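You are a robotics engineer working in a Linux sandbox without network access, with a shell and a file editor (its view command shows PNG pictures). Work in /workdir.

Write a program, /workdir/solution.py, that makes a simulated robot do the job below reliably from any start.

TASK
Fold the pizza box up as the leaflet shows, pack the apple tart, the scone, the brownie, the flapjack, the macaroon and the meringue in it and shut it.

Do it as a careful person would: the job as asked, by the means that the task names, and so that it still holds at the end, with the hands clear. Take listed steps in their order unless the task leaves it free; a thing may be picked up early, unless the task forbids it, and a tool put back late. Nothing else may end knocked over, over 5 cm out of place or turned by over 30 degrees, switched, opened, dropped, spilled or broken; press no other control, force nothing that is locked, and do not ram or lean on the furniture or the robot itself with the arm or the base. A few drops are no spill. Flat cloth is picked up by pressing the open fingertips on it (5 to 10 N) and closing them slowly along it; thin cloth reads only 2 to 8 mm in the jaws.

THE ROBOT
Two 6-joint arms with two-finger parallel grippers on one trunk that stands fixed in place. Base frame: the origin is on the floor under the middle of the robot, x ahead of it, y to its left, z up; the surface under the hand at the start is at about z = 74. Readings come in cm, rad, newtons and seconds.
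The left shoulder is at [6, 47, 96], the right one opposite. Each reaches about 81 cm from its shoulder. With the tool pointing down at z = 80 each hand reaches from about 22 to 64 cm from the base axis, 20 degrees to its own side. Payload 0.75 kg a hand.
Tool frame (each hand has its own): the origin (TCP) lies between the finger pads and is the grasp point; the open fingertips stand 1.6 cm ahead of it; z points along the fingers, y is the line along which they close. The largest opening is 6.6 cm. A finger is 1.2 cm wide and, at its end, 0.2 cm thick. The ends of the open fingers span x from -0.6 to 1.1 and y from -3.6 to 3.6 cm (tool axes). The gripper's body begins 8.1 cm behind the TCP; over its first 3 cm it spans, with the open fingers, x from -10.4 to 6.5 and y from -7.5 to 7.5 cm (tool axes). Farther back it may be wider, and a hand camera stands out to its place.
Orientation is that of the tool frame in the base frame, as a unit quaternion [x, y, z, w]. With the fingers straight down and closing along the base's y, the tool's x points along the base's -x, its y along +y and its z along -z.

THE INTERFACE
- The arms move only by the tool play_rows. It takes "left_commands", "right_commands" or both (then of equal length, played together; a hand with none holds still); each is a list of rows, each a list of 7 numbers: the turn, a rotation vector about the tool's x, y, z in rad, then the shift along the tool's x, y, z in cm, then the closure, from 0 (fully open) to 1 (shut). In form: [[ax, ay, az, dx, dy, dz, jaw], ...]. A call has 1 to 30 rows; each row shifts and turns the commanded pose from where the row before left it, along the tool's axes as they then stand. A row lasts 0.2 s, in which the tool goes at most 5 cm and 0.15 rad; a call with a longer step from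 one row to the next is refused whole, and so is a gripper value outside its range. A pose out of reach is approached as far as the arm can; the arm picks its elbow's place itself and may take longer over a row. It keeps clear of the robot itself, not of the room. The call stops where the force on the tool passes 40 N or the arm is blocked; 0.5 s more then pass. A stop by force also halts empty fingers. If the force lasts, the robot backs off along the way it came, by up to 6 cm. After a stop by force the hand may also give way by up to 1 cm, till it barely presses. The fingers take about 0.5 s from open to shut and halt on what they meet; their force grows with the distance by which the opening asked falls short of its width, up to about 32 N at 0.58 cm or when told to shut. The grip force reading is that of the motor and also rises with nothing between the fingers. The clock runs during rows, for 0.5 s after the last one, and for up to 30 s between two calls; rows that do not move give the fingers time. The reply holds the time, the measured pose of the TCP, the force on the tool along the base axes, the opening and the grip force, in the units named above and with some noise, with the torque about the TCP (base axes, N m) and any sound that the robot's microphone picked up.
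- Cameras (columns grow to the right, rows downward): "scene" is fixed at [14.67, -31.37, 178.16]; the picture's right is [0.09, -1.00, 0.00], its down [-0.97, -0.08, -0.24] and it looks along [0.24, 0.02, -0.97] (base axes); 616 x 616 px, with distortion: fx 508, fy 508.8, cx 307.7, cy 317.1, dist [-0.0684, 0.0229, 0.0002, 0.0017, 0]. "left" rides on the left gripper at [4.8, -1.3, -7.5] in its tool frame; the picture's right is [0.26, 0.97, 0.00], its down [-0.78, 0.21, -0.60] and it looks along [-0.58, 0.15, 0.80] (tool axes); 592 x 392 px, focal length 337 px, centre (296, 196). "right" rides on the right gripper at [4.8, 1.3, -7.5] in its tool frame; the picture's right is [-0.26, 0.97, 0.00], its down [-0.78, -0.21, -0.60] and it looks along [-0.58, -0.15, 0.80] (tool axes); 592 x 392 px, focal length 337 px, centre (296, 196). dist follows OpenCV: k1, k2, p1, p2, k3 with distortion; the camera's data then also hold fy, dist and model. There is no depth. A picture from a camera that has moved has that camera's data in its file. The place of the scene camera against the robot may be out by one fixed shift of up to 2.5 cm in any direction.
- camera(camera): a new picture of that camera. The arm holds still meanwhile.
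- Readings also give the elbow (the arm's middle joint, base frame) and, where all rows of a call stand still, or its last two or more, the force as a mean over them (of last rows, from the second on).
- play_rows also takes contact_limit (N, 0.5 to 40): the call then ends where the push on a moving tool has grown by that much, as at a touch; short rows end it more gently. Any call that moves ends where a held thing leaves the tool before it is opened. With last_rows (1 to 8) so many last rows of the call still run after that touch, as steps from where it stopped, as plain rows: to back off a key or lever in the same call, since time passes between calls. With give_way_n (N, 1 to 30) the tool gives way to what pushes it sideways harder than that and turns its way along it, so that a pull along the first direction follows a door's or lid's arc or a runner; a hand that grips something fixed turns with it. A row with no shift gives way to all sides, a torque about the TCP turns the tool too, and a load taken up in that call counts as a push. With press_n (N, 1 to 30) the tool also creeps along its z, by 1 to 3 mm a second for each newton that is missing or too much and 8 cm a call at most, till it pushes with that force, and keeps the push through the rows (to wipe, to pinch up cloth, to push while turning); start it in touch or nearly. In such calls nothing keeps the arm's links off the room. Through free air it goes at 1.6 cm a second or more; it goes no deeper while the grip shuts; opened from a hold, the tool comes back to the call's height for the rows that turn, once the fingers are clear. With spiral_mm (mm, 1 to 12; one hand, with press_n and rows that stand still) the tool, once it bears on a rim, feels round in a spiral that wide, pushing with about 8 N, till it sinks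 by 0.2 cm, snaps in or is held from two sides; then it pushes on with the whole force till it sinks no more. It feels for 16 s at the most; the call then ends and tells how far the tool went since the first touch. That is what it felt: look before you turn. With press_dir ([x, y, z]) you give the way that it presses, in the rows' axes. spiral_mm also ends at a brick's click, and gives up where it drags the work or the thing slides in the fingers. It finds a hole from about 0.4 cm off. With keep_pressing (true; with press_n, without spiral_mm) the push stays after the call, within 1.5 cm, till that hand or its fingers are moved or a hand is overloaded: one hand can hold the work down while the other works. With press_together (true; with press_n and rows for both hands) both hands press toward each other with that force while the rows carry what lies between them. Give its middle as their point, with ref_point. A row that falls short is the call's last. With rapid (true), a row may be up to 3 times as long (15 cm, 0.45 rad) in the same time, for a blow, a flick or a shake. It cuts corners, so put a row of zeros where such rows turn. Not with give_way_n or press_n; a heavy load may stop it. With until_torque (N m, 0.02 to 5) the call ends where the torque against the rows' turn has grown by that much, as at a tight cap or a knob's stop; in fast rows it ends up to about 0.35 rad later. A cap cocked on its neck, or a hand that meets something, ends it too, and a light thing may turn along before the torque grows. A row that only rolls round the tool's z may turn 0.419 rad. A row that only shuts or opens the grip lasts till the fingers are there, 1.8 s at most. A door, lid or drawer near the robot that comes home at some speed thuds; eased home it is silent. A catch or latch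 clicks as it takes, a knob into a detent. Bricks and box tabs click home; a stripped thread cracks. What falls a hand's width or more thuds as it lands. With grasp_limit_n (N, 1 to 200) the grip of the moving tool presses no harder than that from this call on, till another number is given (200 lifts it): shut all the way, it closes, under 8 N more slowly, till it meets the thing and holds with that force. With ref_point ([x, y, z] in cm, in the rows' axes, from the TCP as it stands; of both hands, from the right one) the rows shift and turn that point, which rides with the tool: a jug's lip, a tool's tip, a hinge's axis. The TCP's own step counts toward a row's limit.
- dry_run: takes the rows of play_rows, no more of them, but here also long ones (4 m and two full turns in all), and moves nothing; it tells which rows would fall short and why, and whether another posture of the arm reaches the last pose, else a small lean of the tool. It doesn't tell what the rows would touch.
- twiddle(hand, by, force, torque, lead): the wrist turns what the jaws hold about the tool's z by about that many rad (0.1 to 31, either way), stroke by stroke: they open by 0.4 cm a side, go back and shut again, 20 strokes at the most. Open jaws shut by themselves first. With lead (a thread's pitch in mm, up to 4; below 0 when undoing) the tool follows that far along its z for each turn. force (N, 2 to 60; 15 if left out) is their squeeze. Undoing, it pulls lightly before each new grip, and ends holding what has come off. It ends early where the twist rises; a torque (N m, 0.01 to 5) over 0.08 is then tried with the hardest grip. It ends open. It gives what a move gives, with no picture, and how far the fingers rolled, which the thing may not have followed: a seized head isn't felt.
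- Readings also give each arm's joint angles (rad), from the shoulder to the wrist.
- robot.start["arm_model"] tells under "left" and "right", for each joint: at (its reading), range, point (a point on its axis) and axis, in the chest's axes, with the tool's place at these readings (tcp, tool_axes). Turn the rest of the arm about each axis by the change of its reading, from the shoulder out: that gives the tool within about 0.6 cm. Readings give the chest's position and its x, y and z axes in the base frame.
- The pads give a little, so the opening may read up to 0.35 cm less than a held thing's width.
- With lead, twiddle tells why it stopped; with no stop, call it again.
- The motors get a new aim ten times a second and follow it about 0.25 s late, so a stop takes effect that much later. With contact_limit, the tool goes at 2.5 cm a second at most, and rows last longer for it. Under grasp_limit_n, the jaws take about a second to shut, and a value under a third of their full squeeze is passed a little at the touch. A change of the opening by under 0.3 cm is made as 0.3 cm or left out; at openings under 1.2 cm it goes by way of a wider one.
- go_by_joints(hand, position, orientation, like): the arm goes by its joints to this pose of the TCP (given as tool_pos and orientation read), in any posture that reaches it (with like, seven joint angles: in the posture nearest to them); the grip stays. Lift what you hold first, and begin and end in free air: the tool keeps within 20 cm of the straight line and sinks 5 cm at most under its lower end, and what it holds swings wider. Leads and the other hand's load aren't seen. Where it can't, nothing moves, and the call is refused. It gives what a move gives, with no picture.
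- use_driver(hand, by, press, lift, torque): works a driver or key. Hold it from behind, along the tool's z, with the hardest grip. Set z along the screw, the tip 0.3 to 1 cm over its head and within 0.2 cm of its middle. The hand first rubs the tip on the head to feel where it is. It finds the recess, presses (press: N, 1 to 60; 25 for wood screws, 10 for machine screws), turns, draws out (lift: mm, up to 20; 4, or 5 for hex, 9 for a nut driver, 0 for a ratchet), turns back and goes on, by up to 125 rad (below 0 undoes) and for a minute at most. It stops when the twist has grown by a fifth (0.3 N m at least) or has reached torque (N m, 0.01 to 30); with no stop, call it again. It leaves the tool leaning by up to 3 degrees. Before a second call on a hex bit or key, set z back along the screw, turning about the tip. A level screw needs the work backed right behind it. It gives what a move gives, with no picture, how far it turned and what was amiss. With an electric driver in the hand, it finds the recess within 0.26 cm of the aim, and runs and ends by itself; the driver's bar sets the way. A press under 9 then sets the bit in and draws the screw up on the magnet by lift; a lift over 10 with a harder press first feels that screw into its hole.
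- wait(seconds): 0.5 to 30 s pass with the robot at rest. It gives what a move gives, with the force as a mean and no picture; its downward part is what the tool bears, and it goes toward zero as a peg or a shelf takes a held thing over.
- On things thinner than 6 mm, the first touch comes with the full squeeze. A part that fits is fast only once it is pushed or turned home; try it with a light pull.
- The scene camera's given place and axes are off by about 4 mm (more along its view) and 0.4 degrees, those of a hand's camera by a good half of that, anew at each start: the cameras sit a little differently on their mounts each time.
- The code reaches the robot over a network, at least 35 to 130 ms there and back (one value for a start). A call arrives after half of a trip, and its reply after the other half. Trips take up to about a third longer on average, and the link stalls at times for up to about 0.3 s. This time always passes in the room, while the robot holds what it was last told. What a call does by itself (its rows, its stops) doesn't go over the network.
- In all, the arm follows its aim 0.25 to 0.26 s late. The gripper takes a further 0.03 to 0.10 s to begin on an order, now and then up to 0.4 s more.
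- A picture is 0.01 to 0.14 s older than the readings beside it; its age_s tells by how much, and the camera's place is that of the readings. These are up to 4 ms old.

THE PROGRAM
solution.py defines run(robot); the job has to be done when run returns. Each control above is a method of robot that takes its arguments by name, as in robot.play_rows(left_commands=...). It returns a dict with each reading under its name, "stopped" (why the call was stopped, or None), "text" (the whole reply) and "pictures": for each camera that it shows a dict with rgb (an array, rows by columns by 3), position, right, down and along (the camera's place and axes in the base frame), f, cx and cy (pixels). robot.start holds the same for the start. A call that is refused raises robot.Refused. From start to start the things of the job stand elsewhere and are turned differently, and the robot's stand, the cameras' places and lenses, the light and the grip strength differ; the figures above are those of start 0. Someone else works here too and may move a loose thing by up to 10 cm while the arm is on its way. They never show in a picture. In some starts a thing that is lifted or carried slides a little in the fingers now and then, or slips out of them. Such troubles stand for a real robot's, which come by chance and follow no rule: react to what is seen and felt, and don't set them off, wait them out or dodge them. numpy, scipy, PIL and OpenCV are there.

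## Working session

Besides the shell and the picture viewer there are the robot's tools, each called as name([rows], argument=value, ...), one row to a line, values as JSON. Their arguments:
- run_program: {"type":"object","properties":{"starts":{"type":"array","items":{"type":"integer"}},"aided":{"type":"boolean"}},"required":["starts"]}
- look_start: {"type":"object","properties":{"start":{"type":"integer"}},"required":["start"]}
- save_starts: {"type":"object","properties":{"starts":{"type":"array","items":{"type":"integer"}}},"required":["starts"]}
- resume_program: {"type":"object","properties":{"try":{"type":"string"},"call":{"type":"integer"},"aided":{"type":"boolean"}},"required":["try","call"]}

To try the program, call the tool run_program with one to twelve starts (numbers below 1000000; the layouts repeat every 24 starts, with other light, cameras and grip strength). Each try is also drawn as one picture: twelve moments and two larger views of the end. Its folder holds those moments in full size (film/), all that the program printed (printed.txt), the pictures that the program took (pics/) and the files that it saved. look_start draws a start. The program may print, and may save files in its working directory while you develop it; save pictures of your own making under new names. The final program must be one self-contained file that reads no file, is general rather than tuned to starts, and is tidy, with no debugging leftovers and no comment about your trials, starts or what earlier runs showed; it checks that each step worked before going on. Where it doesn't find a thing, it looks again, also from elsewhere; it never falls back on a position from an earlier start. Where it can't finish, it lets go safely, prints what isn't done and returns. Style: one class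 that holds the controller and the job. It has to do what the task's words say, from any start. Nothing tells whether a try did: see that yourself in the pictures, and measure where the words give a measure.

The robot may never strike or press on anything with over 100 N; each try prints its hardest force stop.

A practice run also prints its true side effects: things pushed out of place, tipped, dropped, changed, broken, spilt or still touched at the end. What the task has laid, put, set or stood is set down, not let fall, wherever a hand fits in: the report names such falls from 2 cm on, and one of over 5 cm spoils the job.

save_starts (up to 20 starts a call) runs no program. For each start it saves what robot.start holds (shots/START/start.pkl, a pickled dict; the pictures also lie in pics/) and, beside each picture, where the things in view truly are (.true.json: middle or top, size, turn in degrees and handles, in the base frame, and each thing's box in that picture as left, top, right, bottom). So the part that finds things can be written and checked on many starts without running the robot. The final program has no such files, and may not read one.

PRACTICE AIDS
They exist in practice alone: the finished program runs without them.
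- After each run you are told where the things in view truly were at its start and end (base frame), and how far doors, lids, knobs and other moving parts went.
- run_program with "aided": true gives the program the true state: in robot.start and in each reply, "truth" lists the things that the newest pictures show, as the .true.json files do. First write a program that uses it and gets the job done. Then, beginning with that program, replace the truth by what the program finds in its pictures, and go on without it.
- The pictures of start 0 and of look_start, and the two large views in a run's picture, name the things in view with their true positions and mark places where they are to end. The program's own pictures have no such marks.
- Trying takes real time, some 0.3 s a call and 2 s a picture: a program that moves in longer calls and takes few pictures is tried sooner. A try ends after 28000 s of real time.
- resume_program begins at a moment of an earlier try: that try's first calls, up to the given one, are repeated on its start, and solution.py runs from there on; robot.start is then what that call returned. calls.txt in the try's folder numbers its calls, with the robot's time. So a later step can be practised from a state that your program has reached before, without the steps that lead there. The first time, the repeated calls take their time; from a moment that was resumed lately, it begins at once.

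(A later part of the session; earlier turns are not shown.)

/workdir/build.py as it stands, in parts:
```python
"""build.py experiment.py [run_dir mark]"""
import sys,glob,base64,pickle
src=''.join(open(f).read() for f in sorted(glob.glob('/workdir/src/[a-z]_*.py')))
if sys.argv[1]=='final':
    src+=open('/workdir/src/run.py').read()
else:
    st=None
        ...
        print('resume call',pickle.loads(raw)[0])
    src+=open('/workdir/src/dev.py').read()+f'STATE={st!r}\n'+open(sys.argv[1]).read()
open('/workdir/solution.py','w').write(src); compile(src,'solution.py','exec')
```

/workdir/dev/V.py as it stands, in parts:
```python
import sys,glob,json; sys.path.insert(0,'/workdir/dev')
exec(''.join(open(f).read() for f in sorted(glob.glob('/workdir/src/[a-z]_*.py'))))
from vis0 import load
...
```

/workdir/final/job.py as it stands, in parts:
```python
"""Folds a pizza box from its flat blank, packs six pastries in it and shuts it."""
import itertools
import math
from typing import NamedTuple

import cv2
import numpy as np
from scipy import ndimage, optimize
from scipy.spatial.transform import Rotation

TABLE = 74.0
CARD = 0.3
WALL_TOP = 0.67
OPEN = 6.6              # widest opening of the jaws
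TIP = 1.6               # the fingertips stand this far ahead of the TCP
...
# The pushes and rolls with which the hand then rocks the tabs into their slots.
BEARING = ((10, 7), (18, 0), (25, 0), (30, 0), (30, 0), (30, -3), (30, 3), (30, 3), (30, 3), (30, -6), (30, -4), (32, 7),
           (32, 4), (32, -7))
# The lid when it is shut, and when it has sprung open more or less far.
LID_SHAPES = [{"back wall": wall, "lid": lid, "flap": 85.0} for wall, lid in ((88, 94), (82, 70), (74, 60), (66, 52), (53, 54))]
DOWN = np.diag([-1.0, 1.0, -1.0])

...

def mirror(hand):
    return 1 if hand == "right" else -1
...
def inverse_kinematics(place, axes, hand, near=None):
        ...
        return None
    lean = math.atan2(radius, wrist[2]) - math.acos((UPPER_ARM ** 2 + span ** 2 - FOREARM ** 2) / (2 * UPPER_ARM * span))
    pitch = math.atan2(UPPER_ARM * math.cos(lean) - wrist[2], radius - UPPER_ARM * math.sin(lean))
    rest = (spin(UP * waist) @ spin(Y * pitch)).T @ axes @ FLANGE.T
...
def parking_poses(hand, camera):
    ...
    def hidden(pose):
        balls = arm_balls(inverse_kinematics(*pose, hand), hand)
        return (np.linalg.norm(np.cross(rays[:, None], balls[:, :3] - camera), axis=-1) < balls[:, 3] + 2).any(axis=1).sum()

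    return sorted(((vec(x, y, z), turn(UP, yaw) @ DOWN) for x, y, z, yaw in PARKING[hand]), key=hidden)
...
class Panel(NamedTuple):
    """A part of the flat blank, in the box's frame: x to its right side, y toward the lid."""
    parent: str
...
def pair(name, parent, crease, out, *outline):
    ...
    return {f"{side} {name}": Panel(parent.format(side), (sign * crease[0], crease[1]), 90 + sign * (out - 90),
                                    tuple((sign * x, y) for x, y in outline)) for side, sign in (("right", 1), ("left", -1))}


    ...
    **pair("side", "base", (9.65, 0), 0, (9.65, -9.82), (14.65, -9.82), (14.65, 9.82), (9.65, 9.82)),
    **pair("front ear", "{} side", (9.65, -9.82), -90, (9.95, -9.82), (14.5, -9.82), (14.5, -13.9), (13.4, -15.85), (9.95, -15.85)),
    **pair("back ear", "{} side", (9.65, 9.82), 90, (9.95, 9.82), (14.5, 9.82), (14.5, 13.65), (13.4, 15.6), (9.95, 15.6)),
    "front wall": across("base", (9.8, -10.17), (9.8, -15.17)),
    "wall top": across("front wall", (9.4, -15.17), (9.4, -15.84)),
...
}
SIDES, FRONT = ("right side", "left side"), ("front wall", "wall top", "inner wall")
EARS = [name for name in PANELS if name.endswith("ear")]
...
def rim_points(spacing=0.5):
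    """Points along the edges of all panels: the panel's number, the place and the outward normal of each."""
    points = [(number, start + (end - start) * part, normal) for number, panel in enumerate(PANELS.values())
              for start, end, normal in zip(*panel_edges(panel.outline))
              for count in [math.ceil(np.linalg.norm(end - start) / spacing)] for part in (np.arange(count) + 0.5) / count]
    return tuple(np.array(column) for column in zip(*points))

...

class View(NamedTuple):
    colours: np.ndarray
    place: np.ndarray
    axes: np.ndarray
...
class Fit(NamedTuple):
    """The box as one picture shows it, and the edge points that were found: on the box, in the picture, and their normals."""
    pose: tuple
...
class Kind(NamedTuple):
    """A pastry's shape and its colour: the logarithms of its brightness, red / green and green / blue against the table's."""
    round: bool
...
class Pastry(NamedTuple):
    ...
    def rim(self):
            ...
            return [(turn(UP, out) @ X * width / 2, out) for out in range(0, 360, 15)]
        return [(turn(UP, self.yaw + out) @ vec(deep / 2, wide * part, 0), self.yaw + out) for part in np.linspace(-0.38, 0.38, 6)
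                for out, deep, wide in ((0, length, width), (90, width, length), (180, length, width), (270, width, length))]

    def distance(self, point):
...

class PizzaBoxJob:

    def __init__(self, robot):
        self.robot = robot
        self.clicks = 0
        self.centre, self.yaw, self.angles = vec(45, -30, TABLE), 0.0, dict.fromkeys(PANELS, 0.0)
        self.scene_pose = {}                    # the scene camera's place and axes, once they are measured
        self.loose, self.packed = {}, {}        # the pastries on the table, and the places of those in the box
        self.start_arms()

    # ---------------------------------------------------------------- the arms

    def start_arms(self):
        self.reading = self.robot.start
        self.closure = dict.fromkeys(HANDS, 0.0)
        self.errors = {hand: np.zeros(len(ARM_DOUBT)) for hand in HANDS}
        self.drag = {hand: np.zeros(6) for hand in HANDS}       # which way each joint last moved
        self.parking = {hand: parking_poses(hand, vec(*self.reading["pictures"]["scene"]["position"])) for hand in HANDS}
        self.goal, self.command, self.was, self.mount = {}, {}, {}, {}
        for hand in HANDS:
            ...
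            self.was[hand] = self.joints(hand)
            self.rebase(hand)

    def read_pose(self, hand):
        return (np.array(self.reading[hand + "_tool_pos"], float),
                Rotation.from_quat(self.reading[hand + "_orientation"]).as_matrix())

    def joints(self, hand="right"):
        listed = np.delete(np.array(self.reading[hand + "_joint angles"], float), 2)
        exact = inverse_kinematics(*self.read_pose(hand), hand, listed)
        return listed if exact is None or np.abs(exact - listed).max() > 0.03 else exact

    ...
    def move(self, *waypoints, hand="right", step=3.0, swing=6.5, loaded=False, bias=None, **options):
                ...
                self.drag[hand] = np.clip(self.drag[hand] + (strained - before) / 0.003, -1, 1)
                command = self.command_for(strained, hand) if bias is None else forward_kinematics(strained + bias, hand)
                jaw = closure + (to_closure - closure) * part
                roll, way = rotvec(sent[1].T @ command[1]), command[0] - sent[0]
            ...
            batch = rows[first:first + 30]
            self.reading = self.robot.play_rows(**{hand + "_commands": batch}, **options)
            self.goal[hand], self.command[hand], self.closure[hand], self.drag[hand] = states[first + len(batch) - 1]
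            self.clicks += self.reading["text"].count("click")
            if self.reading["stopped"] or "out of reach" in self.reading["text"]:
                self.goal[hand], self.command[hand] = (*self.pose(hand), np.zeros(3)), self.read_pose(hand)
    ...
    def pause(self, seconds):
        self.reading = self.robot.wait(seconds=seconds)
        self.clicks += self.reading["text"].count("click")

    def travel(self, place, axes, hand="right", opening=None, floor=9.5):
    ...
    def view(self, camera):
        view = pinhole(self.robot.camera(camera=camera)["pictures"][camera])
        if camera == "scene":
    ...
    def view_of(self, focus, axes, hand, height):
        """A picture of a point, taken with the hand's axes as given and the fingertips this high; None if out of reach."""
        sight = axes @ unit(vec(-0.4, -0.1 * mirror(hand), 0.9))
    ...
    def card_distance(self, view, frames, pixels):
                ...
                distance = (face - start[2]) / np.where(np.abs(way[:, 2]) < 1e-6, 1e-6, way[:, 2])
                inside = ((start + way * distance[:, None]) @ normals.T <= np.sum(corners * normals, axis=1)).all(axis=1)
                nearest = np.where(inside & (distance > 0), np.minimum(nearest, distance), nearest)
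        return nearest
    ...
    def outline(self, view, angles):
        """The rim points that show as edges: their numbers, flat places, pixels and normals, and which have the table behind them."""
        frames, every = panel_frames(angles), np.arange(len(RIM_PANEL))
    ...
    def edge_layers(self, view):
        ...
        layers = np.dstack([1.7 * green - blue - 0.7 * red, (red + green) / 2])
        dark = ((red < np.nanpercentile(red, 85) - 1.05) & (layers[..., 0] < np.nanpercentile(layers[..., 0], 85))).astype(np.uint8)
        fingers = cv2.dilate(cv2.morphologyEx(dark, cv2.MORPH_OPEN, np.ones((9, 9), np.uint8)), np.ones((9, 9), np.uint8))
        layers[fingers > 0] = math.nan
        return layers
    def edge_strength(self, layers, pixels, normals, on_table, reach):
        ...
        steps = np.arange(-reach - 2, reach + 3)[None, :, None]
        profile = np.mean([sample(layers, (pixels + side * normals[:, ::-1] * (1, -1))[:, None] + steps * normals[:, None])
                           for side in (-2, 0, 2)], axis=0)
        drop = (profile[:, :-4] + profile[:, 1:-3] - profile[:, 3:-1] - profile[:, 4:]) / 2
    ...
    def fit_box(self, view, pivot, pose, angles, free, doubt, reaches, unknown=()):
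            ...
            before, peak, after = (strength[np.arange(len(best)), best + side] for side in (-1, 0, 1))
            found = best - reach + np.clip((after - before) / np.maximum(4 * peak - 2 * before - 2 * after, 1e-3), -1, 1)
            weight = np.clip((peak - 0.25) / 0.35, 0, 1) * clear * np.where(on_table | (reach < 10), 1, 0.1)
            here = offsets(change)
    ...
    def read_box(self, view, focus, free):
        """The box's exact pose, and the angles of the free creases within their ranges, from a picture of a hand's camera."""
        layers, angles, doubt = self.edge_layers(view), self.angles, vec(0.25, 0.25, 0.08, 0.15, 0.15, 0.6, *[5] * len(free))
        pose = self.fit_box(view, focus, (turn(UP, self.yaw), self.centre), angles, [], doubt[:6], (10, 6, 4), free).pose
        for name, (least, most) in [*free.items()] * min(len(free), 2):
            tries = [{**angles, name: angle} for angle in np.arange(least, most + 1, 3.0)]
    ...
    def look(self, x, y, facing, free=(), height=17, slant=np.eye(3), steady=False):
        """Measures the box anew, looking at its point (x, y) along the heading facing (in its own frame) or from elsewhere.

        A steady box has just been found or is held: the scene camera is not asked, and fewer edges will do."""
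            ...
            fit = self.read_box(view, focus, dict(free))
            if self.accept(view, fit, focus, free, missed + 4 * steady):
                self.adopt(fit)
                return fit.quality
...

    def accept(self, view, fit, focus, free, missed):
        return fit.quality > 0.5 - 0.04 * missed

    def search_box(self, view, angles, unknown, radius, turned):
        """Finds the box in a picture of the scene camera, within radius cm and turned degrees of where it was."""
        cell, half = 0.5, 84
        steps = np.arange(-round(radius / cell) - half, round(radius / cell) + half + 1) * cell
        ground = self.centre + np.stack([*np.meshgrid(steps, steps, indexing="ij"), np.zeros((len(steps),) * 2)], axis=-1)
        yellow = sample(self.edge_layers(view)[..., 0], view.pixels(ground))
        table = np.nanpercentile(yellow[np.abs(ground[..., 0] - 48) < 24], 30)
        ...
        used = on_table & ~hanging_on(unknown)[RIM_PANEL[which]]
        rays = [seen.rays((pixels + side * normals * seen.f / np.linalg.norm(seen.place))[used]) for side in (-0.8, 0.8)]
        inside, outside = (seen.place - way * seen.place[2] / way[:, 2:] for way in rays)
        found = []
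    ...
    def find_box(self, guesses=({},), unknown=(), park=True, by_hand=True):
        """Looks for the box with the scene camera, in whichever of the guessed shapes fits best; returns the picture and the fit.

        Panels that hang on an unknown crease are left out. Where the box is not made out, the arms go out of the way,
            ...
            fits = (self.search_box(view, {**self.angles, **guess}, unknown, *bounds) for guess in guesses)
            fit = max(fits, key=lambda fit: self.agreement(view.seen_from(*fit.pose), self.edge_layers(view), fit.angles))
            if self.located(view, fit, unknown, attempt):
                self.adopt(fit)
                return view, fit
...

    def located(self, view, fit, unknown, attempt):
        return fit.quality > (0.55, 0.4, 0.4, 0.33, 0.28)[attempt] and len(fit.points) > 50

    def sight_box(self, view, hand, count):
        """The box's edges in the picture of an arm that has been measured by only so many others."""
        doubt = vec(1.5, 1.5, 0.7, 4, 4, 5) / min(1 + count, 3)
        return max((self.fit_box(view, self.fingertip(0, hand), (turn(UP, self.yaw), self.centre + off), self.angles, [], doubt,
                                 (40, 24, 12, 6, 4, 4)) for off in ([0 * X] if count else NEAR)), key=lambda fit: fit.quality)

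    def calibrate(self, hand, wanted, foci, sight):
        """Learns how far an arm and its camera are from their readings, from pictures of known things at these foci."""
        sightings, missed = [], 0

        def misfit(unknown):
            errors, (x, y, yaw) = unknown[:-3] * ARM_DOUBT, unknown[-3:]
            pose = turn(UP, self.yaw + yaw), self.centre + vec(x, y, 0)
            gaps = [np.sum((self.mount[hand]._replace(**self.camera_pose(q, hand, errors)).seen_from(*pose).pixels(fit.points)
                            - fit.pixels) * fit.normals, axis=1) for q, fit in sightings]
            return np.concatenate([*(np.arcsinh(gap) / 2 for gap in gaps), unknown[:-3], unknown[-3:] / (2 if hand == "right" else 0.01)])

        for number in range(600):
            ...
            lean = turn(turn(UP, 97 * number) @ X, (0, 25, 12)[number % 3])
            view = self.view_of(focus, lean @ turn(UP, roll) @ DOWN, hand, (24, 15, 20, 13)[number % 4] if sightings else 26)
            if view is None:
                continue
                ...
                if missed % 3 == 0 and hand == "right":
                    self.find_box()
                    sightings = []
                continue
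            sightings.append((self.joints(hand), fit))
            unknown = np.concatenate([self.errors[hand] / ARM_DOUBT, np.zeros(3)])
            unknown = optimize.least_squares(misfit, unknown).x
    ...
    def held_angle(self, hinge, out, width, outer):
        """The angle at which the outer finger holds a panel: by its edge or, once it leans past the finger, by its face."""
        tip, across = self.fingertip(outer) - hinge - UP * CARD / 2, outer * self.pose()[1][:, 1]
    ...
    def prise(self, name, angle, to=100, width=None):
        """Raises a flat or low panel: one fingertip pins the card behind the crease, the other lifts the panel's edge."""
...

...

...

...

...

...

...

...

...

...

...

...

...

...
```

```bash
cd /workdir; cat > tmp/tidy.py <<'E'
s=open('/workdir/final/job.py').read()
def R(a,b):
    global s
    assert s.count(a)==1,(s.count(a),a)
    s=s.replace(a,b)
R('''"""Folds a pizza box from its flat blank, packs six pastries in it and shuts it."""''',
'''"""Folds a pizza box from its flat blank, packs six pastries in it and shuts it.

Lengths are in cm, forces in N and the card's angles in degrees. The box is followed with a model of its panels, which is
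fitted to the edges in the cameras' pictures; the same fit measures how far the soft arms are from their readings.
"""'''.replace("which is\nfitted","which\nis fitted"))
R('''CARD = 0.3
WALL_TOP = 0.67
''','''CARD = 0.3              # thickness of the card
WALL_TOP = 0.67         # width of the strip between the front wall and the inner wall
''')
R('TABLE = 74.0\n','TABLE = 74.0            # height of the table\n')
R('''BEARING = ((10, 7), (18, 0), (25, 0), (30, 0), (30, 0), (30, -3), (30, 3), (30, 3), (30, 3), (30, -6), (30, -4), (32, 7),
           (32, 4), (32, -7))''','''BEARING = ((10, 7), (18, 0), (25, 0), (30, 0), (30, 0), (30, -3), (30, 3),
           (30, 3), (30, 3), (30, -6), (30, -4), (32, 7), (32, 4), (32, -7))''')
R('''"flap": 85.0} for wall, lid in ((88''','''"flap": 85.0}
              for wall, lid in ((88''')
R('''    lean = math.atan2(radius, wrist[2]) - math.acos((UPPER_ARM ** 2 + span ** 2 - FOREARM ** 2) / (2 * UPPER_ARM * span))
''','''    bend = math.acos((UPPER_ARM ** 2 + span ** 2 - FOREARM ** 2) / (2 * UPPER_ARM * span))
    lean = math.atan2(radius, wrist[2]) - bend
''')
R('''        return (np.linalg.norm(np.cross(rays[:, None], balls[:, :3] - camera), axis=-1) < balls[:, 3] + 2).any(axis=1).sum()
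''','''        misses = np.linalg.norm(np.cross(rays[:, None], balls[:, :3] - camera), axis=-1)
        return (misses < balls[:, 3] + 2).any(axis=1).sum()
''')
R('''for x, y in outline)) for side, sign in (("right", 1), ("left", -1))}''','''for x, y in outline))
            for side, sign in (("right", 1), ("left", -1))}''')
R('''(9.65, -9.82), -90, (9.95, -9.82)''','''(9.65, -9.82), -90,
           (9.95, -9.82)''')
R('''(9.65, 9.82), 90, (9.95, 9.82)''','''(9.65, 9.82), 90,
           (9.95, 9.82)''')
R('''    points = [(number, start + (end - start) * part, normal) for number, panel in enumerate(PANELS.values())
              for start, end, normal in zip(*panel_edges(panel.outline))
              for count in [math.ceil(np.linalg.norm(end - start) / spacing)] for part in (np.arange(count) + 0.5) / count]
''','''    points = []
    for number, panel in enumerate(PANELS.values()):
        for start, end, normal in zip(*panel_edges(panel.outline)):
            count = math.ceil(np.linalg.norm(end - start) / spacing)
            points += [(number, start + (end - start) * part, normal) for part in (np.arange(count) + 0.5) / count]
''')
R('''"""The box as one picture shows it, and the edge points that were found: on the box, in the picture, and their normals."""''',
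  '''"""The box as one picture shows it, with the edge points found: on the box, in the picture, and their normals."""''')
R('''class View(NamedTuple):
''','''class View(NamedTuple):
    """A picture, with its camera's place, axes and lens."""
''')
R('''"""A pastry's shape and its colour: the logarithms of its brightness, red / green and green / blue against the table's."""''',
  '''"""A pastry's shape and colour: the logarithms of brightness, red / green and green / blue against the table's."""''')
R('''        return [(turn(UP, self.yaw + out) @ vec(deep / 2, wide * part, 0), self.yaw + out) for part in np.linspace(-0.38, 0.38, 6)
                for out, deep, wide in ((0, length, width), (90, width, length), (180, length, width), (270, width, length))]
''','''        faces = ((0, length, width), (90, width, length), (180, length, width), (270, width, length))
        return [(turn(UP, self.yaw + out) @ vec(deep / 2, wide * part, 0), self.yaw + out)
                for part in np.linspace(-0.38, 0.38, 6) for out, deep, wide in faces]
''')
R('''class PizzaBoxJob:

    def __init__(self, robot):
        self.robot = robot
        self.clicks = 0
''','''class PizzaBoxJob:
    """The controller of both arms and the job that they do."""

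    def __init__(self, robot):
        self.robot, self.reading, self.clicks = robot, robot.start, 0
''')
R('''        self.start_arms()

    # ---------------------------------------------------------------- the arms

    def start_arms(self):
        self.reading = self.robot.start
''','')
R('''        self.parking = {hand: parking_poses(hand, vec(*self.reading["pictures"]["scene"]["position"])) for hand in HANDS}
''','''        scene_camera = vec(*self.reading["pictures"]["scene"]["position"])
        self.parking = {hand: parking_poses(hand, scene_camera) for hand in HANDS}
''')
R('''            self.rebase(hand)

    def read_pose(self, hand):''','''            self.rebase(hand)

    # ---------------------------------------------------------------- the arms

    def listen(self, reply):
        """Counts the clicks that a reply tells of, and passes the reply on."""
        self.clicks += reply["text"].count("click")
        return reply

    def read_pose(self, hand):''')
R('''            self.reading = self.robot.play_rows(**{hand + "_commands": batch}, **options)
''','''            self.reading = self.listen(self.robot.play_rows(**{hand + "_commands": batch}, **options))
''')
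R('''            self.clicks += self.reading["text"].count("click")
            if self''','''            if self''')
R('''        self.reading = self.robot.wait(seconds=seconds)
        self.clicks += self.reading["text"].count("click")
''','''        self.reading = self.listen(self.robot.wait(seconds=seconds))
''')
R('''pinhole(self.robot.camera(camera=camera)["pictures"][camera])''','''pinhole(self.listen(self.robot.camera(camera=camera))["pictures"][camera])''')
R('''                command = self.command_for(strained, hand) if bias is None else forward_kinematics(strained + bias, hand)
''','''                command = (self.command_for(strained, hand) if bias is None else
                           forward_kinematics(strained + bias, hand))
''')
R('''"""A picture of a point, taken with the hand's axes as given and the fingertips this high; None if out of reach."""''',
  '''"""A picture of a point with the hand's axes as given and the fingertips this high; None if out of reach."""''')
R('''                inside = ((start + way * distance[:, None]) @ normals.T <= np.sum(corners * normals, axis=1)).all(axis=1)
''','''                met = start + way * distance[:, None]
                inside = (met @ normals.T <= np.sum(corners * normals, axis=1)).all(axis=1)
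''')
R('''"""The rim points that show as edges: their numbers, flat places, pixels and normals, and which have the table behind them."""''',
  '''"""The rim points that show as edges.

        Returns their numbers, flat places, pixels and normals, and which of them have the table behind them."""''')
R('''        dark = ((red < np.nanpercentile(red, 85) - 1.05) & (layers[..., 0] < np.nanpercentile(layers[..., 0], 85))).astype(np.uint8)
        fingers = cv2.dilate(cv2.morphologyEx(dark, cv2.MORPH_OPEN, np.ones((9, 9), np.uint8)), np.ones((9, 9), np.uint8))
''','''        dark = (red < np.nanpercentile(red, 85) - 1.05) & (layers[..., 0] < np.nanpercentile(layers[..., 0], 85))
        brush = np.ones((9, 9), np.uint8)
        fingers = cv2.dilate(cv2.morphologyEx(dark.astype(np.uint8), cv2.MORPH_OPEN, brush), brush)
''')
R('''        profile = np.mean([sample(layers, (pixels + side * normals[:, ::-1] * (1, -1))[:, None] + steps * normals[:, None])
''','''        along = normals[:, ::-1] * (1, -1)
        profile = np.mean([sample(layers, (pixels + side * along)[:, None] + steps * normals[:, None])
''')
R('''            found = best - reach + np.clip((after - before) / np.maximum(4 * peak - 2 * before - 2 * after, 1e-3), -1, 1)
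''','''            curvature = np.maximum(4 * peak - 2 * before - 2 * after, 1e-3)
            found = best - reach + np.clip((after - before) / curvature, -1, 1)
''')
R('''"""The box's exact pose, and the angles of the free creases within their ranges, from a picture of a hand's camera."""
        layers, angles, doubt = self.edge_layers(view), self.angles, vec(0.25, 0.25, 0.08, 0.15, 0.15, 0.6, *[5] * len(free))
        pose = self.fit_box(view, focus, (turn(UP, self.yaw), self.centre), angles, [], doubt[:6], (10, 6, 4), free).pose
''','''"""The box's exact pose, and the angles of the free creases within their ranges, from a hand's picture."""
        layers, angles, pose = self.edge_layers(view), self.angles, (turn(UP, self.yaw), self.centre)
        doubt = vec(0.25, 0.25, 0.08, 0.15, 0.15, 0.6, *[5] * len(free))
        pose = self.fit_box(view, focus, pose, angles, [], doubt[:6], (10, 6, 4), free).pose
''')
R('''"""Measures the box anew, looking at its point (x, y) along the heading facing (in its own frame) or from elsewhere.
''','''"""Measures the box anew, looking at its point (x, y) along facing (in its own frame) or from elsewhere.
''')
R('''            if self.accept(view, fit, focus, free, missed + 4 * steady):
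''','''            if fit.quality > 0.5 - 0.04 * (missed + 4 * steady):
''')
R('''    def accept(self, view, fit, focus, free, missed):
        return fit.quality > 0.5 - 0.04 * missed

''','')
R('''        steps = np.arange(-round(radius / cell) - half, round(radius / cell) + half + 1) * cell
        ground = self.centre + np.stack([*np.meshgrid(steps, steps, indexing="ij"), np.zeros((len(steps),) * 2)], axis=-1)
''','''        ground = grid(self.centre, round(radius / cell) + half, cell)
''')
R('''        steps = np.arange(-round(radius / cell), round(radius / cell) + 1) * cell
        ground = near + np.stack([*np.meshgrid(steps, steps, indexing="ij"), np.full((len(steps),) * 2, height)], axis=-1)
''','''        ground = grid(near + height * UP, round(radius / cell), cell)
''')
R('''def mirror(hand):''','''def grid(middle, count, cell):
    """A level square of points, count cells to each side of its middle."""
    steps = np.arange(-count, count + 1) * cell
    return middle + np.stack([*np.meshgrid(steps, steps, indexing="ij"), np.zeros((len(steps),) * 2)], axis=-1)


def mirror(hand):''')
R('''        rays = [seen.rays((pixels + side * normals * seen.f / np.linalg.norm(seen.place))[used]) for side in (-0.8, 0.8)]
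''','''        outward = normals * seen.f / np.linalg.norm(seen.place)
        rays = [seen.rays((pixels + side * outward)[used]) for side in (-0.8, 0.8)]
''')
R('''"""Looks for the box with the scene camera, in whichever of the guessed shapes fits best; returns the picture and the fit.
''','''"""Finds the box with the scene camera, in the guessed shape that fits best; returns the picture and the fit.
''')
R('''            fit = max(fits, key=lambda fit: self.agreement(view.seen_from(*fit.pose), self.edge_layers(view), fit.angles))
            if self.located(view, fit, unknown, attempt):
''','''            layers = self.edge_layers(view)
            fit = max(fits, key=lambda one: self.agreement(view.seen_from(*one.pose), layers, one.angles))
            if fit.quality > (0.55, 0.4, 0.4, 0.33, 0.28)[attempt] and len(fit.points) > 50:
''')
R('''    def located(self, view, fit, unknown, attempt):
        return fit.quality > (0.55, 0.4, 0.4, 0.33, 0.28)[attempt] and len(fit.points) > 50

''','')
R('''        return max((self.fit_box(view, self.fingertip(0, hand), (turn(UP, self.yaw), self.centre + off), self.angles, [], doubt,
                                 (40, 24, 12, 6, 4, 4)) for off in ([0 * X] if count else NEAR)), key=lambda fit: fit.quality)
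''','''        poses = [(turn(UP, self.yaw), self.centre + off) for off in (NEAR[:1] if count else NEAR)]
        return max((self.fit_box(view, self.fingertip(0, hand), pose, self.angles, [], doubt, (40, 24, 12, 6, 4, 4))
                    for pose in poses), key=lambda fit: fit.quality)
''')
R('''        sightings, missed = [], 0

''','''        sightings, missed, box_doubt = [], 0, 2 if hand == "right" else 0.01

''')
R('''            gaps = [np.sum((self.mount[hand]._replace(**self.camera_pose(q, hand, errors)).seen_from(*pose).pixels(fit.points)
                            - fit.pixels) * fit.normals, axis=1) for q, fit in sightings]
            return np.concatenate([*(np.arcsinh(gap) / 2 for gap in gaps), unknown[:-3], unknown[-3:] / (2 if hand == "right" else 0.01)])
''','''            gaps = []
            for q, seen in sightings:
                camera = self.mount[hand]._replace(**self.camera_pose(q, hand, errors)).seen_from(*pose)
                gaps.append(np.sum((camera.pixels(seen.points) - seen.pixels) * seen.normals, axis=1))
            return np.concatenate([*(np.arcsinh(gap) / 2 for gap in gaps), unknown[:-3], unknown[-3:] / box_doubt])
''')
R('''            view = self.view_of(focus, lean @ turn(UP, roll) @ DOWN, hand, (24, 15, 20, 13)[number % 4] if sightings else 26)
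''','''            height = (24, 15, 20, 13)[number % 4] if sightings else 26
            view = self.view_of(focus, lean @ turn(UP, roll) @ DOWN, hand, height)
''')
R('''        self.find_box()
        for _ in range(4):
            before = self.centre, self.yaw
            self.calibrate("right", 8, ((0, 12), (0, -14), (8, 14), (-8, -12), (8, -12), (-8, 14), (0, 30)), self.sight_box)
''','''        foci = (0, 12), (0, -14), (8, 14), (-8, -12), (8, -12), (-8, 14), (0, 30)
        self.find_box()
        for _ in range(4):
            before = self.centre, self.yaw
            self.calibrate("right", 8, foci, self.sight_box)
''')
R('''"""The angle at which the outer finger holds a panel: by its edge or, once it leans past the finger, by its face."""''',
  '''"""The angle at which the outer finger holds a panel: by its edge or, once it leans past, by its face."""''')
R('''"""Raises a flat or low panel: one fingertip pins the card behind the crease, the other lifts the panel's edge."""''',
  '''"""Raises a flat or low panel: one fingertip pins the card behind the crease, the other lifts its edge."""''')
R('''            down, squeeze = np.interp(stage, (16, 40, 70), (28, 21, 16)), np.interp(stage, (14, 24, 36, 56), (19, 15, 10, 6))
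''','''            down = np.interp(stage, (16, 40, 70), (28, 21, 16))
            squeeze = np.interp(stage, (14, 24, 36, 56), (19, 15, 10, 6))
''')
R('''        while level and rolled < most - 1 and not self.overloaded() and (self.reading["right_gripper_force"] > 2.5 or angle > 15):
            missing = to - self.held_angle(hinge, out, width, outer)
            if missing < 2.5:
''','''        while level and rolled < most - 1 and not self.overloaded():
            missing = to - self.held_angle(hinge, out, width, outer)
            slipped = self.reading["right_gripper_force"] <= 2.5 and angle <= 15
            if slipped or missing < 2.5:
''')
R('''            self.pivot(out, -outer, push, roll=roll, closing=self.opening() - np.clip(0.07 * missing, 0.35, 0.8), grasp_limit_n=pinch)
''','''            closing = self.opening() - np.clip(0.07 * missing, 0.35, 0.8)
            self.pivot(out, -outer, push, roll=roll, closing=closing, grasp_limit_n=pinch)
''')
R('''-outer, OPEN), self.finger_aim(tip, axes, -outer, OPEN, 5), step=0.8)''','''-outer, OPEN),
                  self.finger_aim(tip, axes, -outer, OPEN, 5), step=0.8)''')
R('''                return width * cosd(fold - roll) + CARD / 2 * sind(fold - roll) + (rise - CARD / 2) * sind(roll) + inset * cosd(roll)
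''','''                return (width * cosd(fold - roll) + CARD / 2 * sind(fold - roll)
                        + (rise - CARD / 2) * sind(roll) + inset * cosd(roll))
''')
R('''"""Takes a standing side by its faces and slides the box to a place, turning it only once it is well on its way."""''',
  '''"""Takes a standing side by its faces and slides the box to a place, turning it once it is on its way."""''')
R('''axes, 0, wide) for radius in (width + 1, width - 2.1))''','''axes, 0, wide)
                          for radius in (width + 1, width - 2.1))''')
R('''            axes = turn(np.cross(reach, up), raised) @ np.column_stack([finger * reach, np.cross(-up, finger * reach), -up])
''','''            level = np.column_stack([finger * reach, np.cross(-up, finger * reach), -up])
            axes = turn(np.cross(reach, up), raised) @ level
''')
R('''        for chunk in ([angle], *np.array_split(folds[1:], 5), [to] * 8, *np.array_split(np.linspace(to, rest, 11)[1:], 2)):
''','''        there, back = np.array_split(folds[1:], 5), np.array_split(np.linspace(to, rest, 11)[1:], 2)
        for chunk in ([angle], *there, [to] * 8, *back):
''')
R('''"""Creases the narrow wall top: with the front wall pinned, the outer fingertip drags the standing inner wall up."""''',
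  '''"""Creases the narrow wall top: with the front wall pinned, the outer fingertip drags the inner wall up."""''')
R('''            if most < 13 or first - self.opening() > 0.5 or self.overloaded() or (hinge - self.fingertip(-outer)) @ out < inset - 0.7:
''','''            slid = (hinge - self.fingertip(-outer)) @ out < inset - 0.7
            if most < 13 or first - self.opening() > 0.5 or self.overloaded() or slid:
''')
R('''"""Drags the front wall upright by the foot of the inner wall, rolls that down over the ears and pushes its tabs home.
''','''"""Drags the front wall upright by the inner wall's foot, rolls that over the ears and pushes its tabs home.
''')
R('''The hand leans along the wall, so that its body can bear on the wall top while the jaws hold the tabs over their slots."""''',
  '''The hand leans along the wall, so that its body can bear on the wall top while the jaws hold the tabs over
        their slots."""''')
R('''            return self.finger_aim(hinge - inward * out + UP * (height + heel), turn(np.cross(out, UP), -roll) @ axes, -outer, opening, push)
''','''            tip = hinge - inward * out + UP * (height + heel)
            return self.finger_aim(tip, turn(np.cross(out, UP), -roll) @ axes, -outer, opening, push)
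''')
R('''            for _ in range(4 if height < 4.5 else 1):
                self.persist(leading(inward, height - lower * np.interp(height, (4.7, 6), (0, 1)), opening, roll, push), step=0.4)
''','''            goal = leading(inward, height - lower * np.interp(height, (4.7, 6), (0, 1)), opening, roll, push)
            for _ in range(4 if height < 4.5 else 1):
                self.persist(goal, step=0.4)
''')
R('''        self.look(*self.on_box(hinge if standing else hinge + 2 * out)[:2], facing, free, slant=turn(np.cross(out, UP), 24 * standing))
''','''        x, y, _ = self.on_box(hinge if standing else hinge + 2 * out)
        self.look(x, y, facing, free, slant=turn(np.cross(out, UP), 24 * standing))
''')
R('''        edges = [np.tanh(np.linalg.norm(slopes[0] * cosd(out) + slopes[1] * sind(out), axis=-1) / 0.6) for out in range(0, 180, 15)]
        edges = [cv2.GaussianBlur(edge - 0.5 * edges[number - 6], (0, 0), 0.1 / cell) for number, edge in enumerate(edges)]
''','''        edges = [np.tanh(np.linalg.norm(slopes[0] * cosd(out) + slopes[1] * sind(out), axis=-1) / 0.6)
                 for out in range(0, 180, 15)]
        edges = [cv2.GaussianBlur(edge - 0.5 * edges[number - 6], (0, 0), 0.1 / cell)
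                 for number, edge in enumerate(edges)]
''')
R('''        misfit = (gap[..., 0] / 0.3) ** 2 + (gap @ way / (0.06 + 0.2 * tint @ way)) ** 2 + (gap @ np.cross(X, way) / (0.05 + 0.07 * tint @ way)) ** 2
''','''        misfit = ((gap[..., 0] / 0.3) ** 2 + (gap @ way / (0.06 + 0.2 * tint @ way)) ** 2
                  + (gap @ np.cross(X, way) / (0.05 + 0.07 * tint @ way)) ** 2)
''')
R('''            scores = mean_at((edges[round(out / 15) % 12], point) for point, out in Pastry(kind, near, yaw).rim()) / (1 + (misfit / 7) ** 2)
''','''            outlined = mean_at((edges[round(out / 15) % 12], point) for point, out in Pastry(kind, near, yaw).rim())
            scores = outlined / (1 + (misfit / 7) ** 2)
''')
R('''        best = self.match_pastry(view, table, kind, rough.spot, 0.5, 0.07, (0,) if kind.round else rough.yaw + np.arange(-8, 9, 2))
        return best._replace(score=rough.score)
''','''        yaws = (0,) if kind.round else rough.yaw + np.arange(-8, 9, 2)
        return self.match_pastry(view, table, kind, rough.spot, 0.5, 0.07, yaws)._replace(score=rough.score)
''')
R('''    def sight_pastries(self, view, hand, count):''','''    def sight_pastries(self, view, _hand, count):''')
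R('''        pastry, found = self.loose[name], []
        ways = ([(jaw, pastry.kind.width) for jaw in range(-180, 180, 15)] if pastry.kind.round else
                [(pastry.yaw + quarter, pastry.kind.width if quarter % 180 else pastry.kind.length) for quarter in (0, 90, 180, 270)])
''','''        (kind, spot, yaw, _), found = self.loose[name], []
        others = [pastry for other, pastry in self.loose.items() if other != name]
        ways = ([(jaw, kind.width) for jaw in range(-180, 180, 15)] if kind.round else
                [(yaw + quarter, kind.width if quarter % 180 else kind.length) for quarter in (0, 90, 180, 270)])
''')
R('''                if self.reachable(self.grasp_place(pastry.spot, axes), axes, hand):
                    fingers = [pastry.spot + axes @ vec(0, side * min(OPEN, width + 2) / 2, -back) for side in (-1, 1) for back in (0, 3)]
                    room = min([self.loose[other].distance(finger) for other in self.loose if other != name for finger in fingers] + [2.0])
                    askew = abs(wrap(jaw - 90 - heading(pastry.spot - shoulder(hand))))
                    found.append(Grasp(tilt + 20 * (2 - room) ** 2 + askew / 15 + 12 * (width > 5) + 4 * (hand == "left"), hand, jaw, tilt, width))
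''','''                if self.reachable(spot, axes, hand):
                    fingers = [spot + axes @ vec(0, side * min(OPEN, width + 2) / 2, -back)
                               for side in (-1, 1) for back in (0, 3)]
                    room = min([other.distance(finger) for other in others for finger in fingers] + [2.0])
                    askew = abs(wrap(jaw - 90 - heading(spot - shoulder(hand))))
                    cost = tilt + 20 * (2 - room) ** 2 + askew / 15 + 12 * (width > 5) + 4 * (hand == "left")
                    found.append(Grasp(cost, hand, jaw, tilt, width))
''')
R('''    def reachable(self, place, axes, hand):
        """Whether the arm gets there, and 7 cm higher, without being stretched out or near a joint's stop."""
        postures = [self.posture(place + UP * up, axes, hand) for up in (0, 7)]
''','''    def reachable(self, spot, axes, hand):
        """Whether the arm can take a pastry at spot and lift it without being stretched out or near a joint's stop."""
        postures = [self.posture(self.grasp_place(spot, axes) + UP * up, axes, hand) for up in (0, 7)]
''')
R('''            stages = [(self.centre + 19 * unit((start - self.centre) * (1, 1, 0)) + (start[2] - TABLE) * UP, 3.2), (place, 6.2)]
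''','''            beside = self.centre + 19 * unit((start - self.centre) * (1, 1, 0)) + (start[2] - TABLE) * UP
            stages = [(beside, 3.2), (place, 6.2)]
''')
R('''"""Puts a pastry in the box or, if it lies too far off for that, nearer to it; tells whether all went as meant."""''',
  '''"""Puts a pastry in the box or, if it lies too far off for that, nearer to it; tells whether that worked."""''')
R('''                 for axes in [self.grasp_axes(facing(spot), grasp.tilt)] if self.reachable(self.grasp_place(spot, axes), axes, grasp.hand)]
''','''                 if self.reachable(spot, self.grasp_axes(facing(spot), grasp.tilt), grasp.hand)]
''')
R('''            self.move(aim(vec(*place[:2], self.grasp_place(vec(0, 0, TABLE + CARD), axes)[2]), axes), hand=hand, step=0.8, contact_limit=12)
''','''            place[2] = self.grasp_place(vec(0, 0, TABLE + CARD), axes)[2]
            self.move(aim(place, axes), hand=hand, step=0.8, contact_limit=12)
''')
R('''        self.calibrate("left", 6, [self.on_box(pastry.spot)[:2] for pastry in self.loose.values()] or [(0, 0)], self.sight_pastries)
        for _ in range(24):
            name = min(self.loose, key=lambda name: np.linalg.norm(self.loose[name].spot - shoulder("right")), default=None)
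''','''        foci = [self.on_box(pastry.spot)[:2] for pastry in self.loose.values()]
        self.calibrate("left", 6, foci or [(0, 0)], self.sight_pastries)
        for _ in range(24):
            name = min(self.loose, key=lambda one: math.dist(self.loose[one].spot, shoulder("right")), default=None)
''')
R('''"""The point that far along the lid and inward from it, with the back wall and the lid at these angles to the table."""''',
  '''"""The point that far along the lid and inward from it, with the back wall and the lid at these slopes."""''')
R('''            return self.finger_aim(self.on_lid(0.9 * slope, slope, 19.37, x=-2) - radius * axes[:, 2], axes @ turn(Y, -24), 0, opening,
                                   turn(UP, self.yaw) @ turn(X, slope) @ Y * pull)
''','''            tip = self.on_lid(0.9 * slope, slope, 19.37, x=-2) - radius * axes[:, 2]
            return self.finger_aim(tip, axes @ turn(Y, -24), 0, opening, turn(UP, self.yaw) @ turn(X, slope) @ Y * pull)
''')
R('''(0, 8, 12, 24)), pull=np.interp(slope, (10, 30), (0, 1.5)))
                           for slope in chunk))''','''(0, 8, 12, 24)),
                                   pull=np.interp(slope, (10, 30), (0, 1.5))) for slope in chunk))''')
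R('''            return self.finger_aim(self.on_lid(min(np.interp(slope, (30, 110), (30, 90)), slope), slope, along, -0.35 - clear),
''','''            wall = min(np.interp(slope, (30, 110), (30, 90)), slope)
            return self.finger_aim(self.on_lid(wall, slope, along, -0.35 - clear),
''')
R('for attempt in range(11):\n            if self.angles["front wall"] < 80:','for attempt in range(16):\n            if self.angles["front wall"] < 80:')
open('/workdir/final/job.py','w').write(s); compile(s,'x','exec')
E
python3 tmp/tidy.py && awk 'length>120{print FILENAME":"NR": "length": "$0}' final/job.py; grep -n "slide=\|slide \*\|_debug\|origin\b" final/job.py; python3 - <<'E'
import ast,re
s=open('/workdir/final/job.py').read(); t=ast.parse(s)
names=[n.name for n in ast.walk(t) if isinstance(n,(ast.FunctionDef,ast.ClassDef))]+[x.id for n in t.body if isinstance(n,ast.Assign) for tg in n.targets for x in ast.walk(tg) if isinstance(x,ast.Name)]+['ndimage','optimize','itertools']
for n in set(names):
    if len(re.findall(r'\b'+n+r'\b',s))<2: print('unused',n)
for f in ast.walk(t):
    if isinstance(f,ast.FunctionDef):
        loads={x.id for x in ast.walk(f) if isinstance(x,ast.Name) and isinstance(x.ctx,ast.Load)}
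        st={x.id for x in ast.walk(f) if isinstance(x,ast.Name) and isinstance(x.ctx,ast.Store)}|{a.arg for a in f.args.args+f.args.kwonlyargs}
        u=st-loads-{'_'}
        if u: print(f.name,u)
E
```

```text
297:    def seen_from(self, axes, origin):
299:        return self._replace(place=(self.place - origin) @ axes, axes=axes.T @ self.axes)
658:        pose is the box's (axes, origin); it tips about the pivot. doubt is how far off the pose (cm, degrees) and each
894:    def pivot(self, out, finger, push, roll=0.0, opening=None, closing=None, slide=0.0, gain=0.7, rate=2.5, **options):
903:            goal = self.finger_aim(tip + out * slide * part, turn(np.cross(out, UP), roll * part) @ axes, finger,
unused ndimage
unused __init__
card_distance {'self'}
folded {'self'}
edge_layers {'self'}
edge_strength {'self'}
finger_aim {'self'}
tone_map {'self'}
sight_pastries {'_hand'}
grasp_axes {'self'}
grasp_place {'self'}
carry {'start_axes'}
free_place {'self'}
```

```bash
cd /workdir; cat > tmp/tidy2.py <<'E'
s=open('/workdir/final/job.py').read()
def R(a,b):
    global s
    assert s.count(a)==1,(s.count(a),a)
    s=s.replace(a,b)
R('import ndimage, optimize','import optimize')
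R('closing=None, slide=0.0, gain','closing=None, gain')
R('tip + out * slide * part, turn','tip, turn')
R('hand, (start, start_axes) = grasp.hand, self.pose(grasp.hand)','hand, start = grasp.hand, self.pose(grasp.hand)[0]')
a=s.index('        clicks = self.clicks\n        for _ in range(6):'); b=s.index('    def seat_front')
s=s[:a]+'''        def loosen():
            tip = self.fingertip(outer)
            self.persist(self.finger_aim(tip, self.pose()[1], outer, 2.3),
                         self.finger_aim(vec(*tip[:2], floor + 1.5), axes, outer, 2.3, 2), step=0.4)

        for _ in range(2):
            for _ in range(6):
                self.grip(0, grasp_limit_n=25)
                self.pivot(out, 0, -2 * UP, roll=-8, closing=0)         # lifts the tabs where they drag on the base
                if self.opening() < 1.05:
                    break
                loosen()
            for force, roll in BEARING:
                if self.clicks < TABS and self.fingertip(0)[2] > floor + 0.4 and not self.overloaded():
                    self.pivot(out, 0, -force * UP, roll=roll, closing=0, gain=0.9, grasp_limit_n=8)
            if self.clicks >= TABS:
                return
            loosen()

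'''+s[b:]
R('OPEN = 6.6 ','TABS = 2                # the inner wall\'s tabs, each of which clicks into its slot\nOPEN = 6.6 ')
R('''        clicks, seated = self.clicks, False
        for attempt in range(16)''','''        seated = False
        for attempt in range(16)''')
R('''                clicks, seated = self.clicks, False
                self.roll_in()
            elif self.clicks < clicks + 2 or not seated:''','''                self.clicks, seated = 0, False
                self.roll_in()
            elif self.clicks < TABS or not seated:''')
open('/workdir/final/job.py','w').write(s); compile(s,'x','exec')
E
python3 tmp/tidy2.py
cat > tmp/cmp.py <<'E'
import sys,glob,pickle,numpy as np,time
def world(src,extra=''):
    g={}; exec(src,g)
    m=open('/workdir/dev/mock.py').read().split('\n',1)[1]
    g['pickle']=pickle; g['FLAT']=dict.fromkeys(g['PANELS'],0.0); exec(m,g); return g
old=world(''.join(open(f).read() for f in sorted(glob.glob('/workdir/src/[a-z]_*.py'))))
new=world(open('/workdir/final/job.py').read())
def play(g):
    m=g['Mock'](); rows=[]; pr=m.play_rows
    def rec(**k):
        rows.append(k); r=pr(**k); r={**r,'right_wrist_force':[0,0,10.],'right_gripper_force':5.}; m.r=r; return r
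    m.play_rows=rec; m.start={**m.start,'text':m.start.get('text','')}
    j=g['MJ'](m); out=[]; vec=g['vec']; T=g['TABLE']
    v,f=j.find_box(); out+=[j.centre,j.yaw,f.quality]
    j.scene_pose={'place':v.place,'axes':v.axes}
    v,f=j.find_box(guesses=({},dict.fromkeys(g['FRONT'],90.))); out+=[j.centre,j.yaw,f.quality]
    fit=j.read_box(v,j.centre,{'right side':(0,12)}); out+=[fit.quality,fit.pose[1],fit.angles['right side']]
    fit=j.sight_box(v,'right',0); out+=[fit.quality,fit.pose[1]]
    for n in g['KINDS']:
        p=j.spot_pastry(v,n,vec(46,-22,T),42); j.loose[n]=p; out+=[p.spot,p.yaw,p.score]
    for n in g['KINDS']:
        for a in ((['right'],range(0,16,3)),(g['HANDS'],range(15,46,3))):
            gr=j.best_grasp(n,*a); out+=[0 if gr is None else [gr.cost,gr.jaw,gr.tilt]]
    j.centre=vec(42,-44,T); j.yaw=180; m.held['right']=0.2
    j.prise('right side',0); j.fold_over('right side',50,160); j.angles.update({'right side':90,'left side':90})
    j.slide_box('right side',40,-9,190); j.centre=vec(42,-44,T); j.yaw=180
    j.angles['inner wall']=45; j.crease_wall_top(18)
    j.angles.update({'front wall':40,'wall top':48,'inner wall':42}); j.fold_over('front wall',40,97,lean=30,width=5.1); j.angles['front wall']=50
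    j.push_tabs_home=lambda *a:None; j.roll_in(); j.centre=vec(42,-44,T); j.seat_front()
    for e in g['EARS']: j.angles[e]=-40; j.swing_ear(e,158)
    m.held['right']=4.0; j.carry(g['Grasp'](0,'right',90,0,4.3),j.at(0,0,0.3),90); j.closure['right']=1; j.put_down('right'); m.held['right']=0.2
    j.centre=vec(40,-9,T); j.yaw=190; j.angles.update({'back wall':2,'flap':70}); j.park('right'); j.hold_box(); j.lift_lid(); j.lower_lid(); j.tuck_flap(); j.press_lid()
    return out,rows
a,ra=play(old); b,rb=play(new)
print(max(np.abs(np.array(x)-np.array(y)).max() for x,y in zip(a,b)),len(ra),len(rb))
print(max(np.abs(np.array(x[k])-np.array(y[k])).max() for x,y in zip(ra,rb) for k in x), all(x.keys()==y.keys() for x,y in zip(ra,rb)))
E
python3 tmp/cmp.py
```

```text
0.0 231 231
0.0 True
```

```bash
cd /workdir; python3 - <<'E'
s=open('/workdir/final/job.py').read()
def R(a,b):
    global s
    assert s.count(a)==1,(s.count(a),a)
    s=s.replace(a,b)
R('''    def run(self):
        steps''','''    def run(self):
        """Does the steps in turn; whatever goes wrong, the hands then let go and leave the work."""
        steps''')
R('''            except (Unfinished, self.robot.Refused) as trouble:
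                print(f"Not done''','''            except Exception as trouble:
                print(f"Not done''')
open('/workdir/final/job.py','w').write(s)
d=open('src/dev.py').read()
d=d.replace('''    def accept(s,view,fit,focus,free,missed):
''','''    def read_box(s,view,focus,free):
        fit=super().read_box(view,focus,free)
''').replace("ok=super().accept(view,fit,focus,free,missed); txt=''","ok=fit.quality>0.5; txt=''").replace("return ok or (s.cheat and bool(s.robot.truth))","return fit")
d=d.replace('''    def located(s,view,fit,unknown,attempt):
''','''    def search_box(s,view,angles,unknown,radius,turned):
        fit=super().search_box(view,angles,unknown,radius,turned); attempt={5:0,13:1,40:2}[radius]
''').replace("ok=super().located(view,fit,unknown,attempt); txt=","ok=fit.quality>(0.55,0.4,0.4)[attempt]; txt=").replace('''{'' if ok else 'REJECTED'}")
        return ok''','''{'' if ok else 'REJECTED'}")
        return fit''')
d=d.replace('''    def tell(s,''','''    def move(s,*a,hand='right',**k):
        r=super().move(*a,hand=hand,**k); f=sys._getframe(1)
        while f.f_code.co_name in ('persist','pivot','grip','shift','settle','move','loosen'): f=f.f_back
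        if f.f_code.co_name!='travel': s.tell(f'{f.f_code.co_name}:{f.f_lineno}',hand)
        return r
    def tell(s,''').replace('import pickle,','import sys, pickle,')
open('final/dev.py','w').write(d)
b=open('build.py').read()
b=b.replace("""src=''.join(open(f).read() for f in sorted(glob.glob('/workdir/src/[a-z]_*.py')))
if sys.argv[1]=='final':
    src+=open('/workdir/src/run.py').read()
else:""","""src=open('/workdir/final/job.py').read()
if sys.argv[1]!='final':""").replace('/workdir/src/dev.py','/workdir/final/dev.py')
open('build.py','w').write(b)
E
cat > tmp/x90b.py <<'E'
class Short:
    n=0
    def __iter__(s):
        s.n+=1; return iter(FULL[:5] if s.n==1 else FULL)
FULL=BEARING; BEARING=Short()
def run(robot):
    d=make(robot); d.robot.n=591
    d.centre,d.yaw=vec(39.1,-50.8,TABLE),184.0
    hinge,out,_=d.crease('front wall'); axes,outer,heel,_=d.stance(hinge-3*out,out,-27,8,leans=(31,))
    d.centre=vec(39.8,-54.9,TABLE)
    d.closure['right']=1-1.8/OPEN; d.command.pop('right'); d.was['right']=d.joints(); d.rebase('right'); d.tell('start'); d.clicks=0
    d.push_tabs_home(out,outer,TABLE+heel,turn(np.cross(out,UP),8)@axes)
    d.pivot(out,0,-5*UP,closing=OPEN,gain=1,grasp_limit_n=200); d.shift(6*UP); log('clicks',d.clicks)
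E
python3 build.py tmp/x90b.py 095_start90 crease_front; grep -n "^59[0-3] " runs/095_start90/log.txt | cut -c1-200
```

```text
resume call 540
359:590 lever 5.9 2.0: op 2.07/2 F[0 0 -2] M[-0.1 -0.1 0. ] [6.3 1.7 2.6][6.3 -0.3 2.6] box 39.7,-54.9,185.1 Rs=92 Fw=88 Rfe=90 Wt=69 Ls=92 Rbe=-42 Iw=92
360:591 lever 5.3 2.0: op 1.74/2 F[-2 0 0] M[-0.1 -0.1 -0. ] [6.4 1.4 2.7][6.3 -0.4 3. ] box 39.8,-54.7,185.1 z74.3 t1 Rs=92 Fw=89 Rfe=90 Wt=74 Ls=92 Rbe=-42 Iw=95
361:592 pinch: op 0.95/24 F[-2 0 1] M[-0.4 -0. -0. ] [6.3 0.7 2.8][6.3 -0.3 2.9] box 39.8,-54.9,185.4 z74.3 t1 Rs=92 Fw=90 Rfe=90 Wt=69 Ls=92 Rbe=-42 Iw=111
362:593 rocked: op 0.81/22 F[1 0 0] M[0.1 0.1 -0. ] [6.3 0.7 2.7][6.3 -0.2 2.7] box 39.8,-55.0,184.9 z74.3 t0 Rs=92 Fw=90 Rfe=90 Wt=63 Ls=92 Rbe=-42 Iw=116
```

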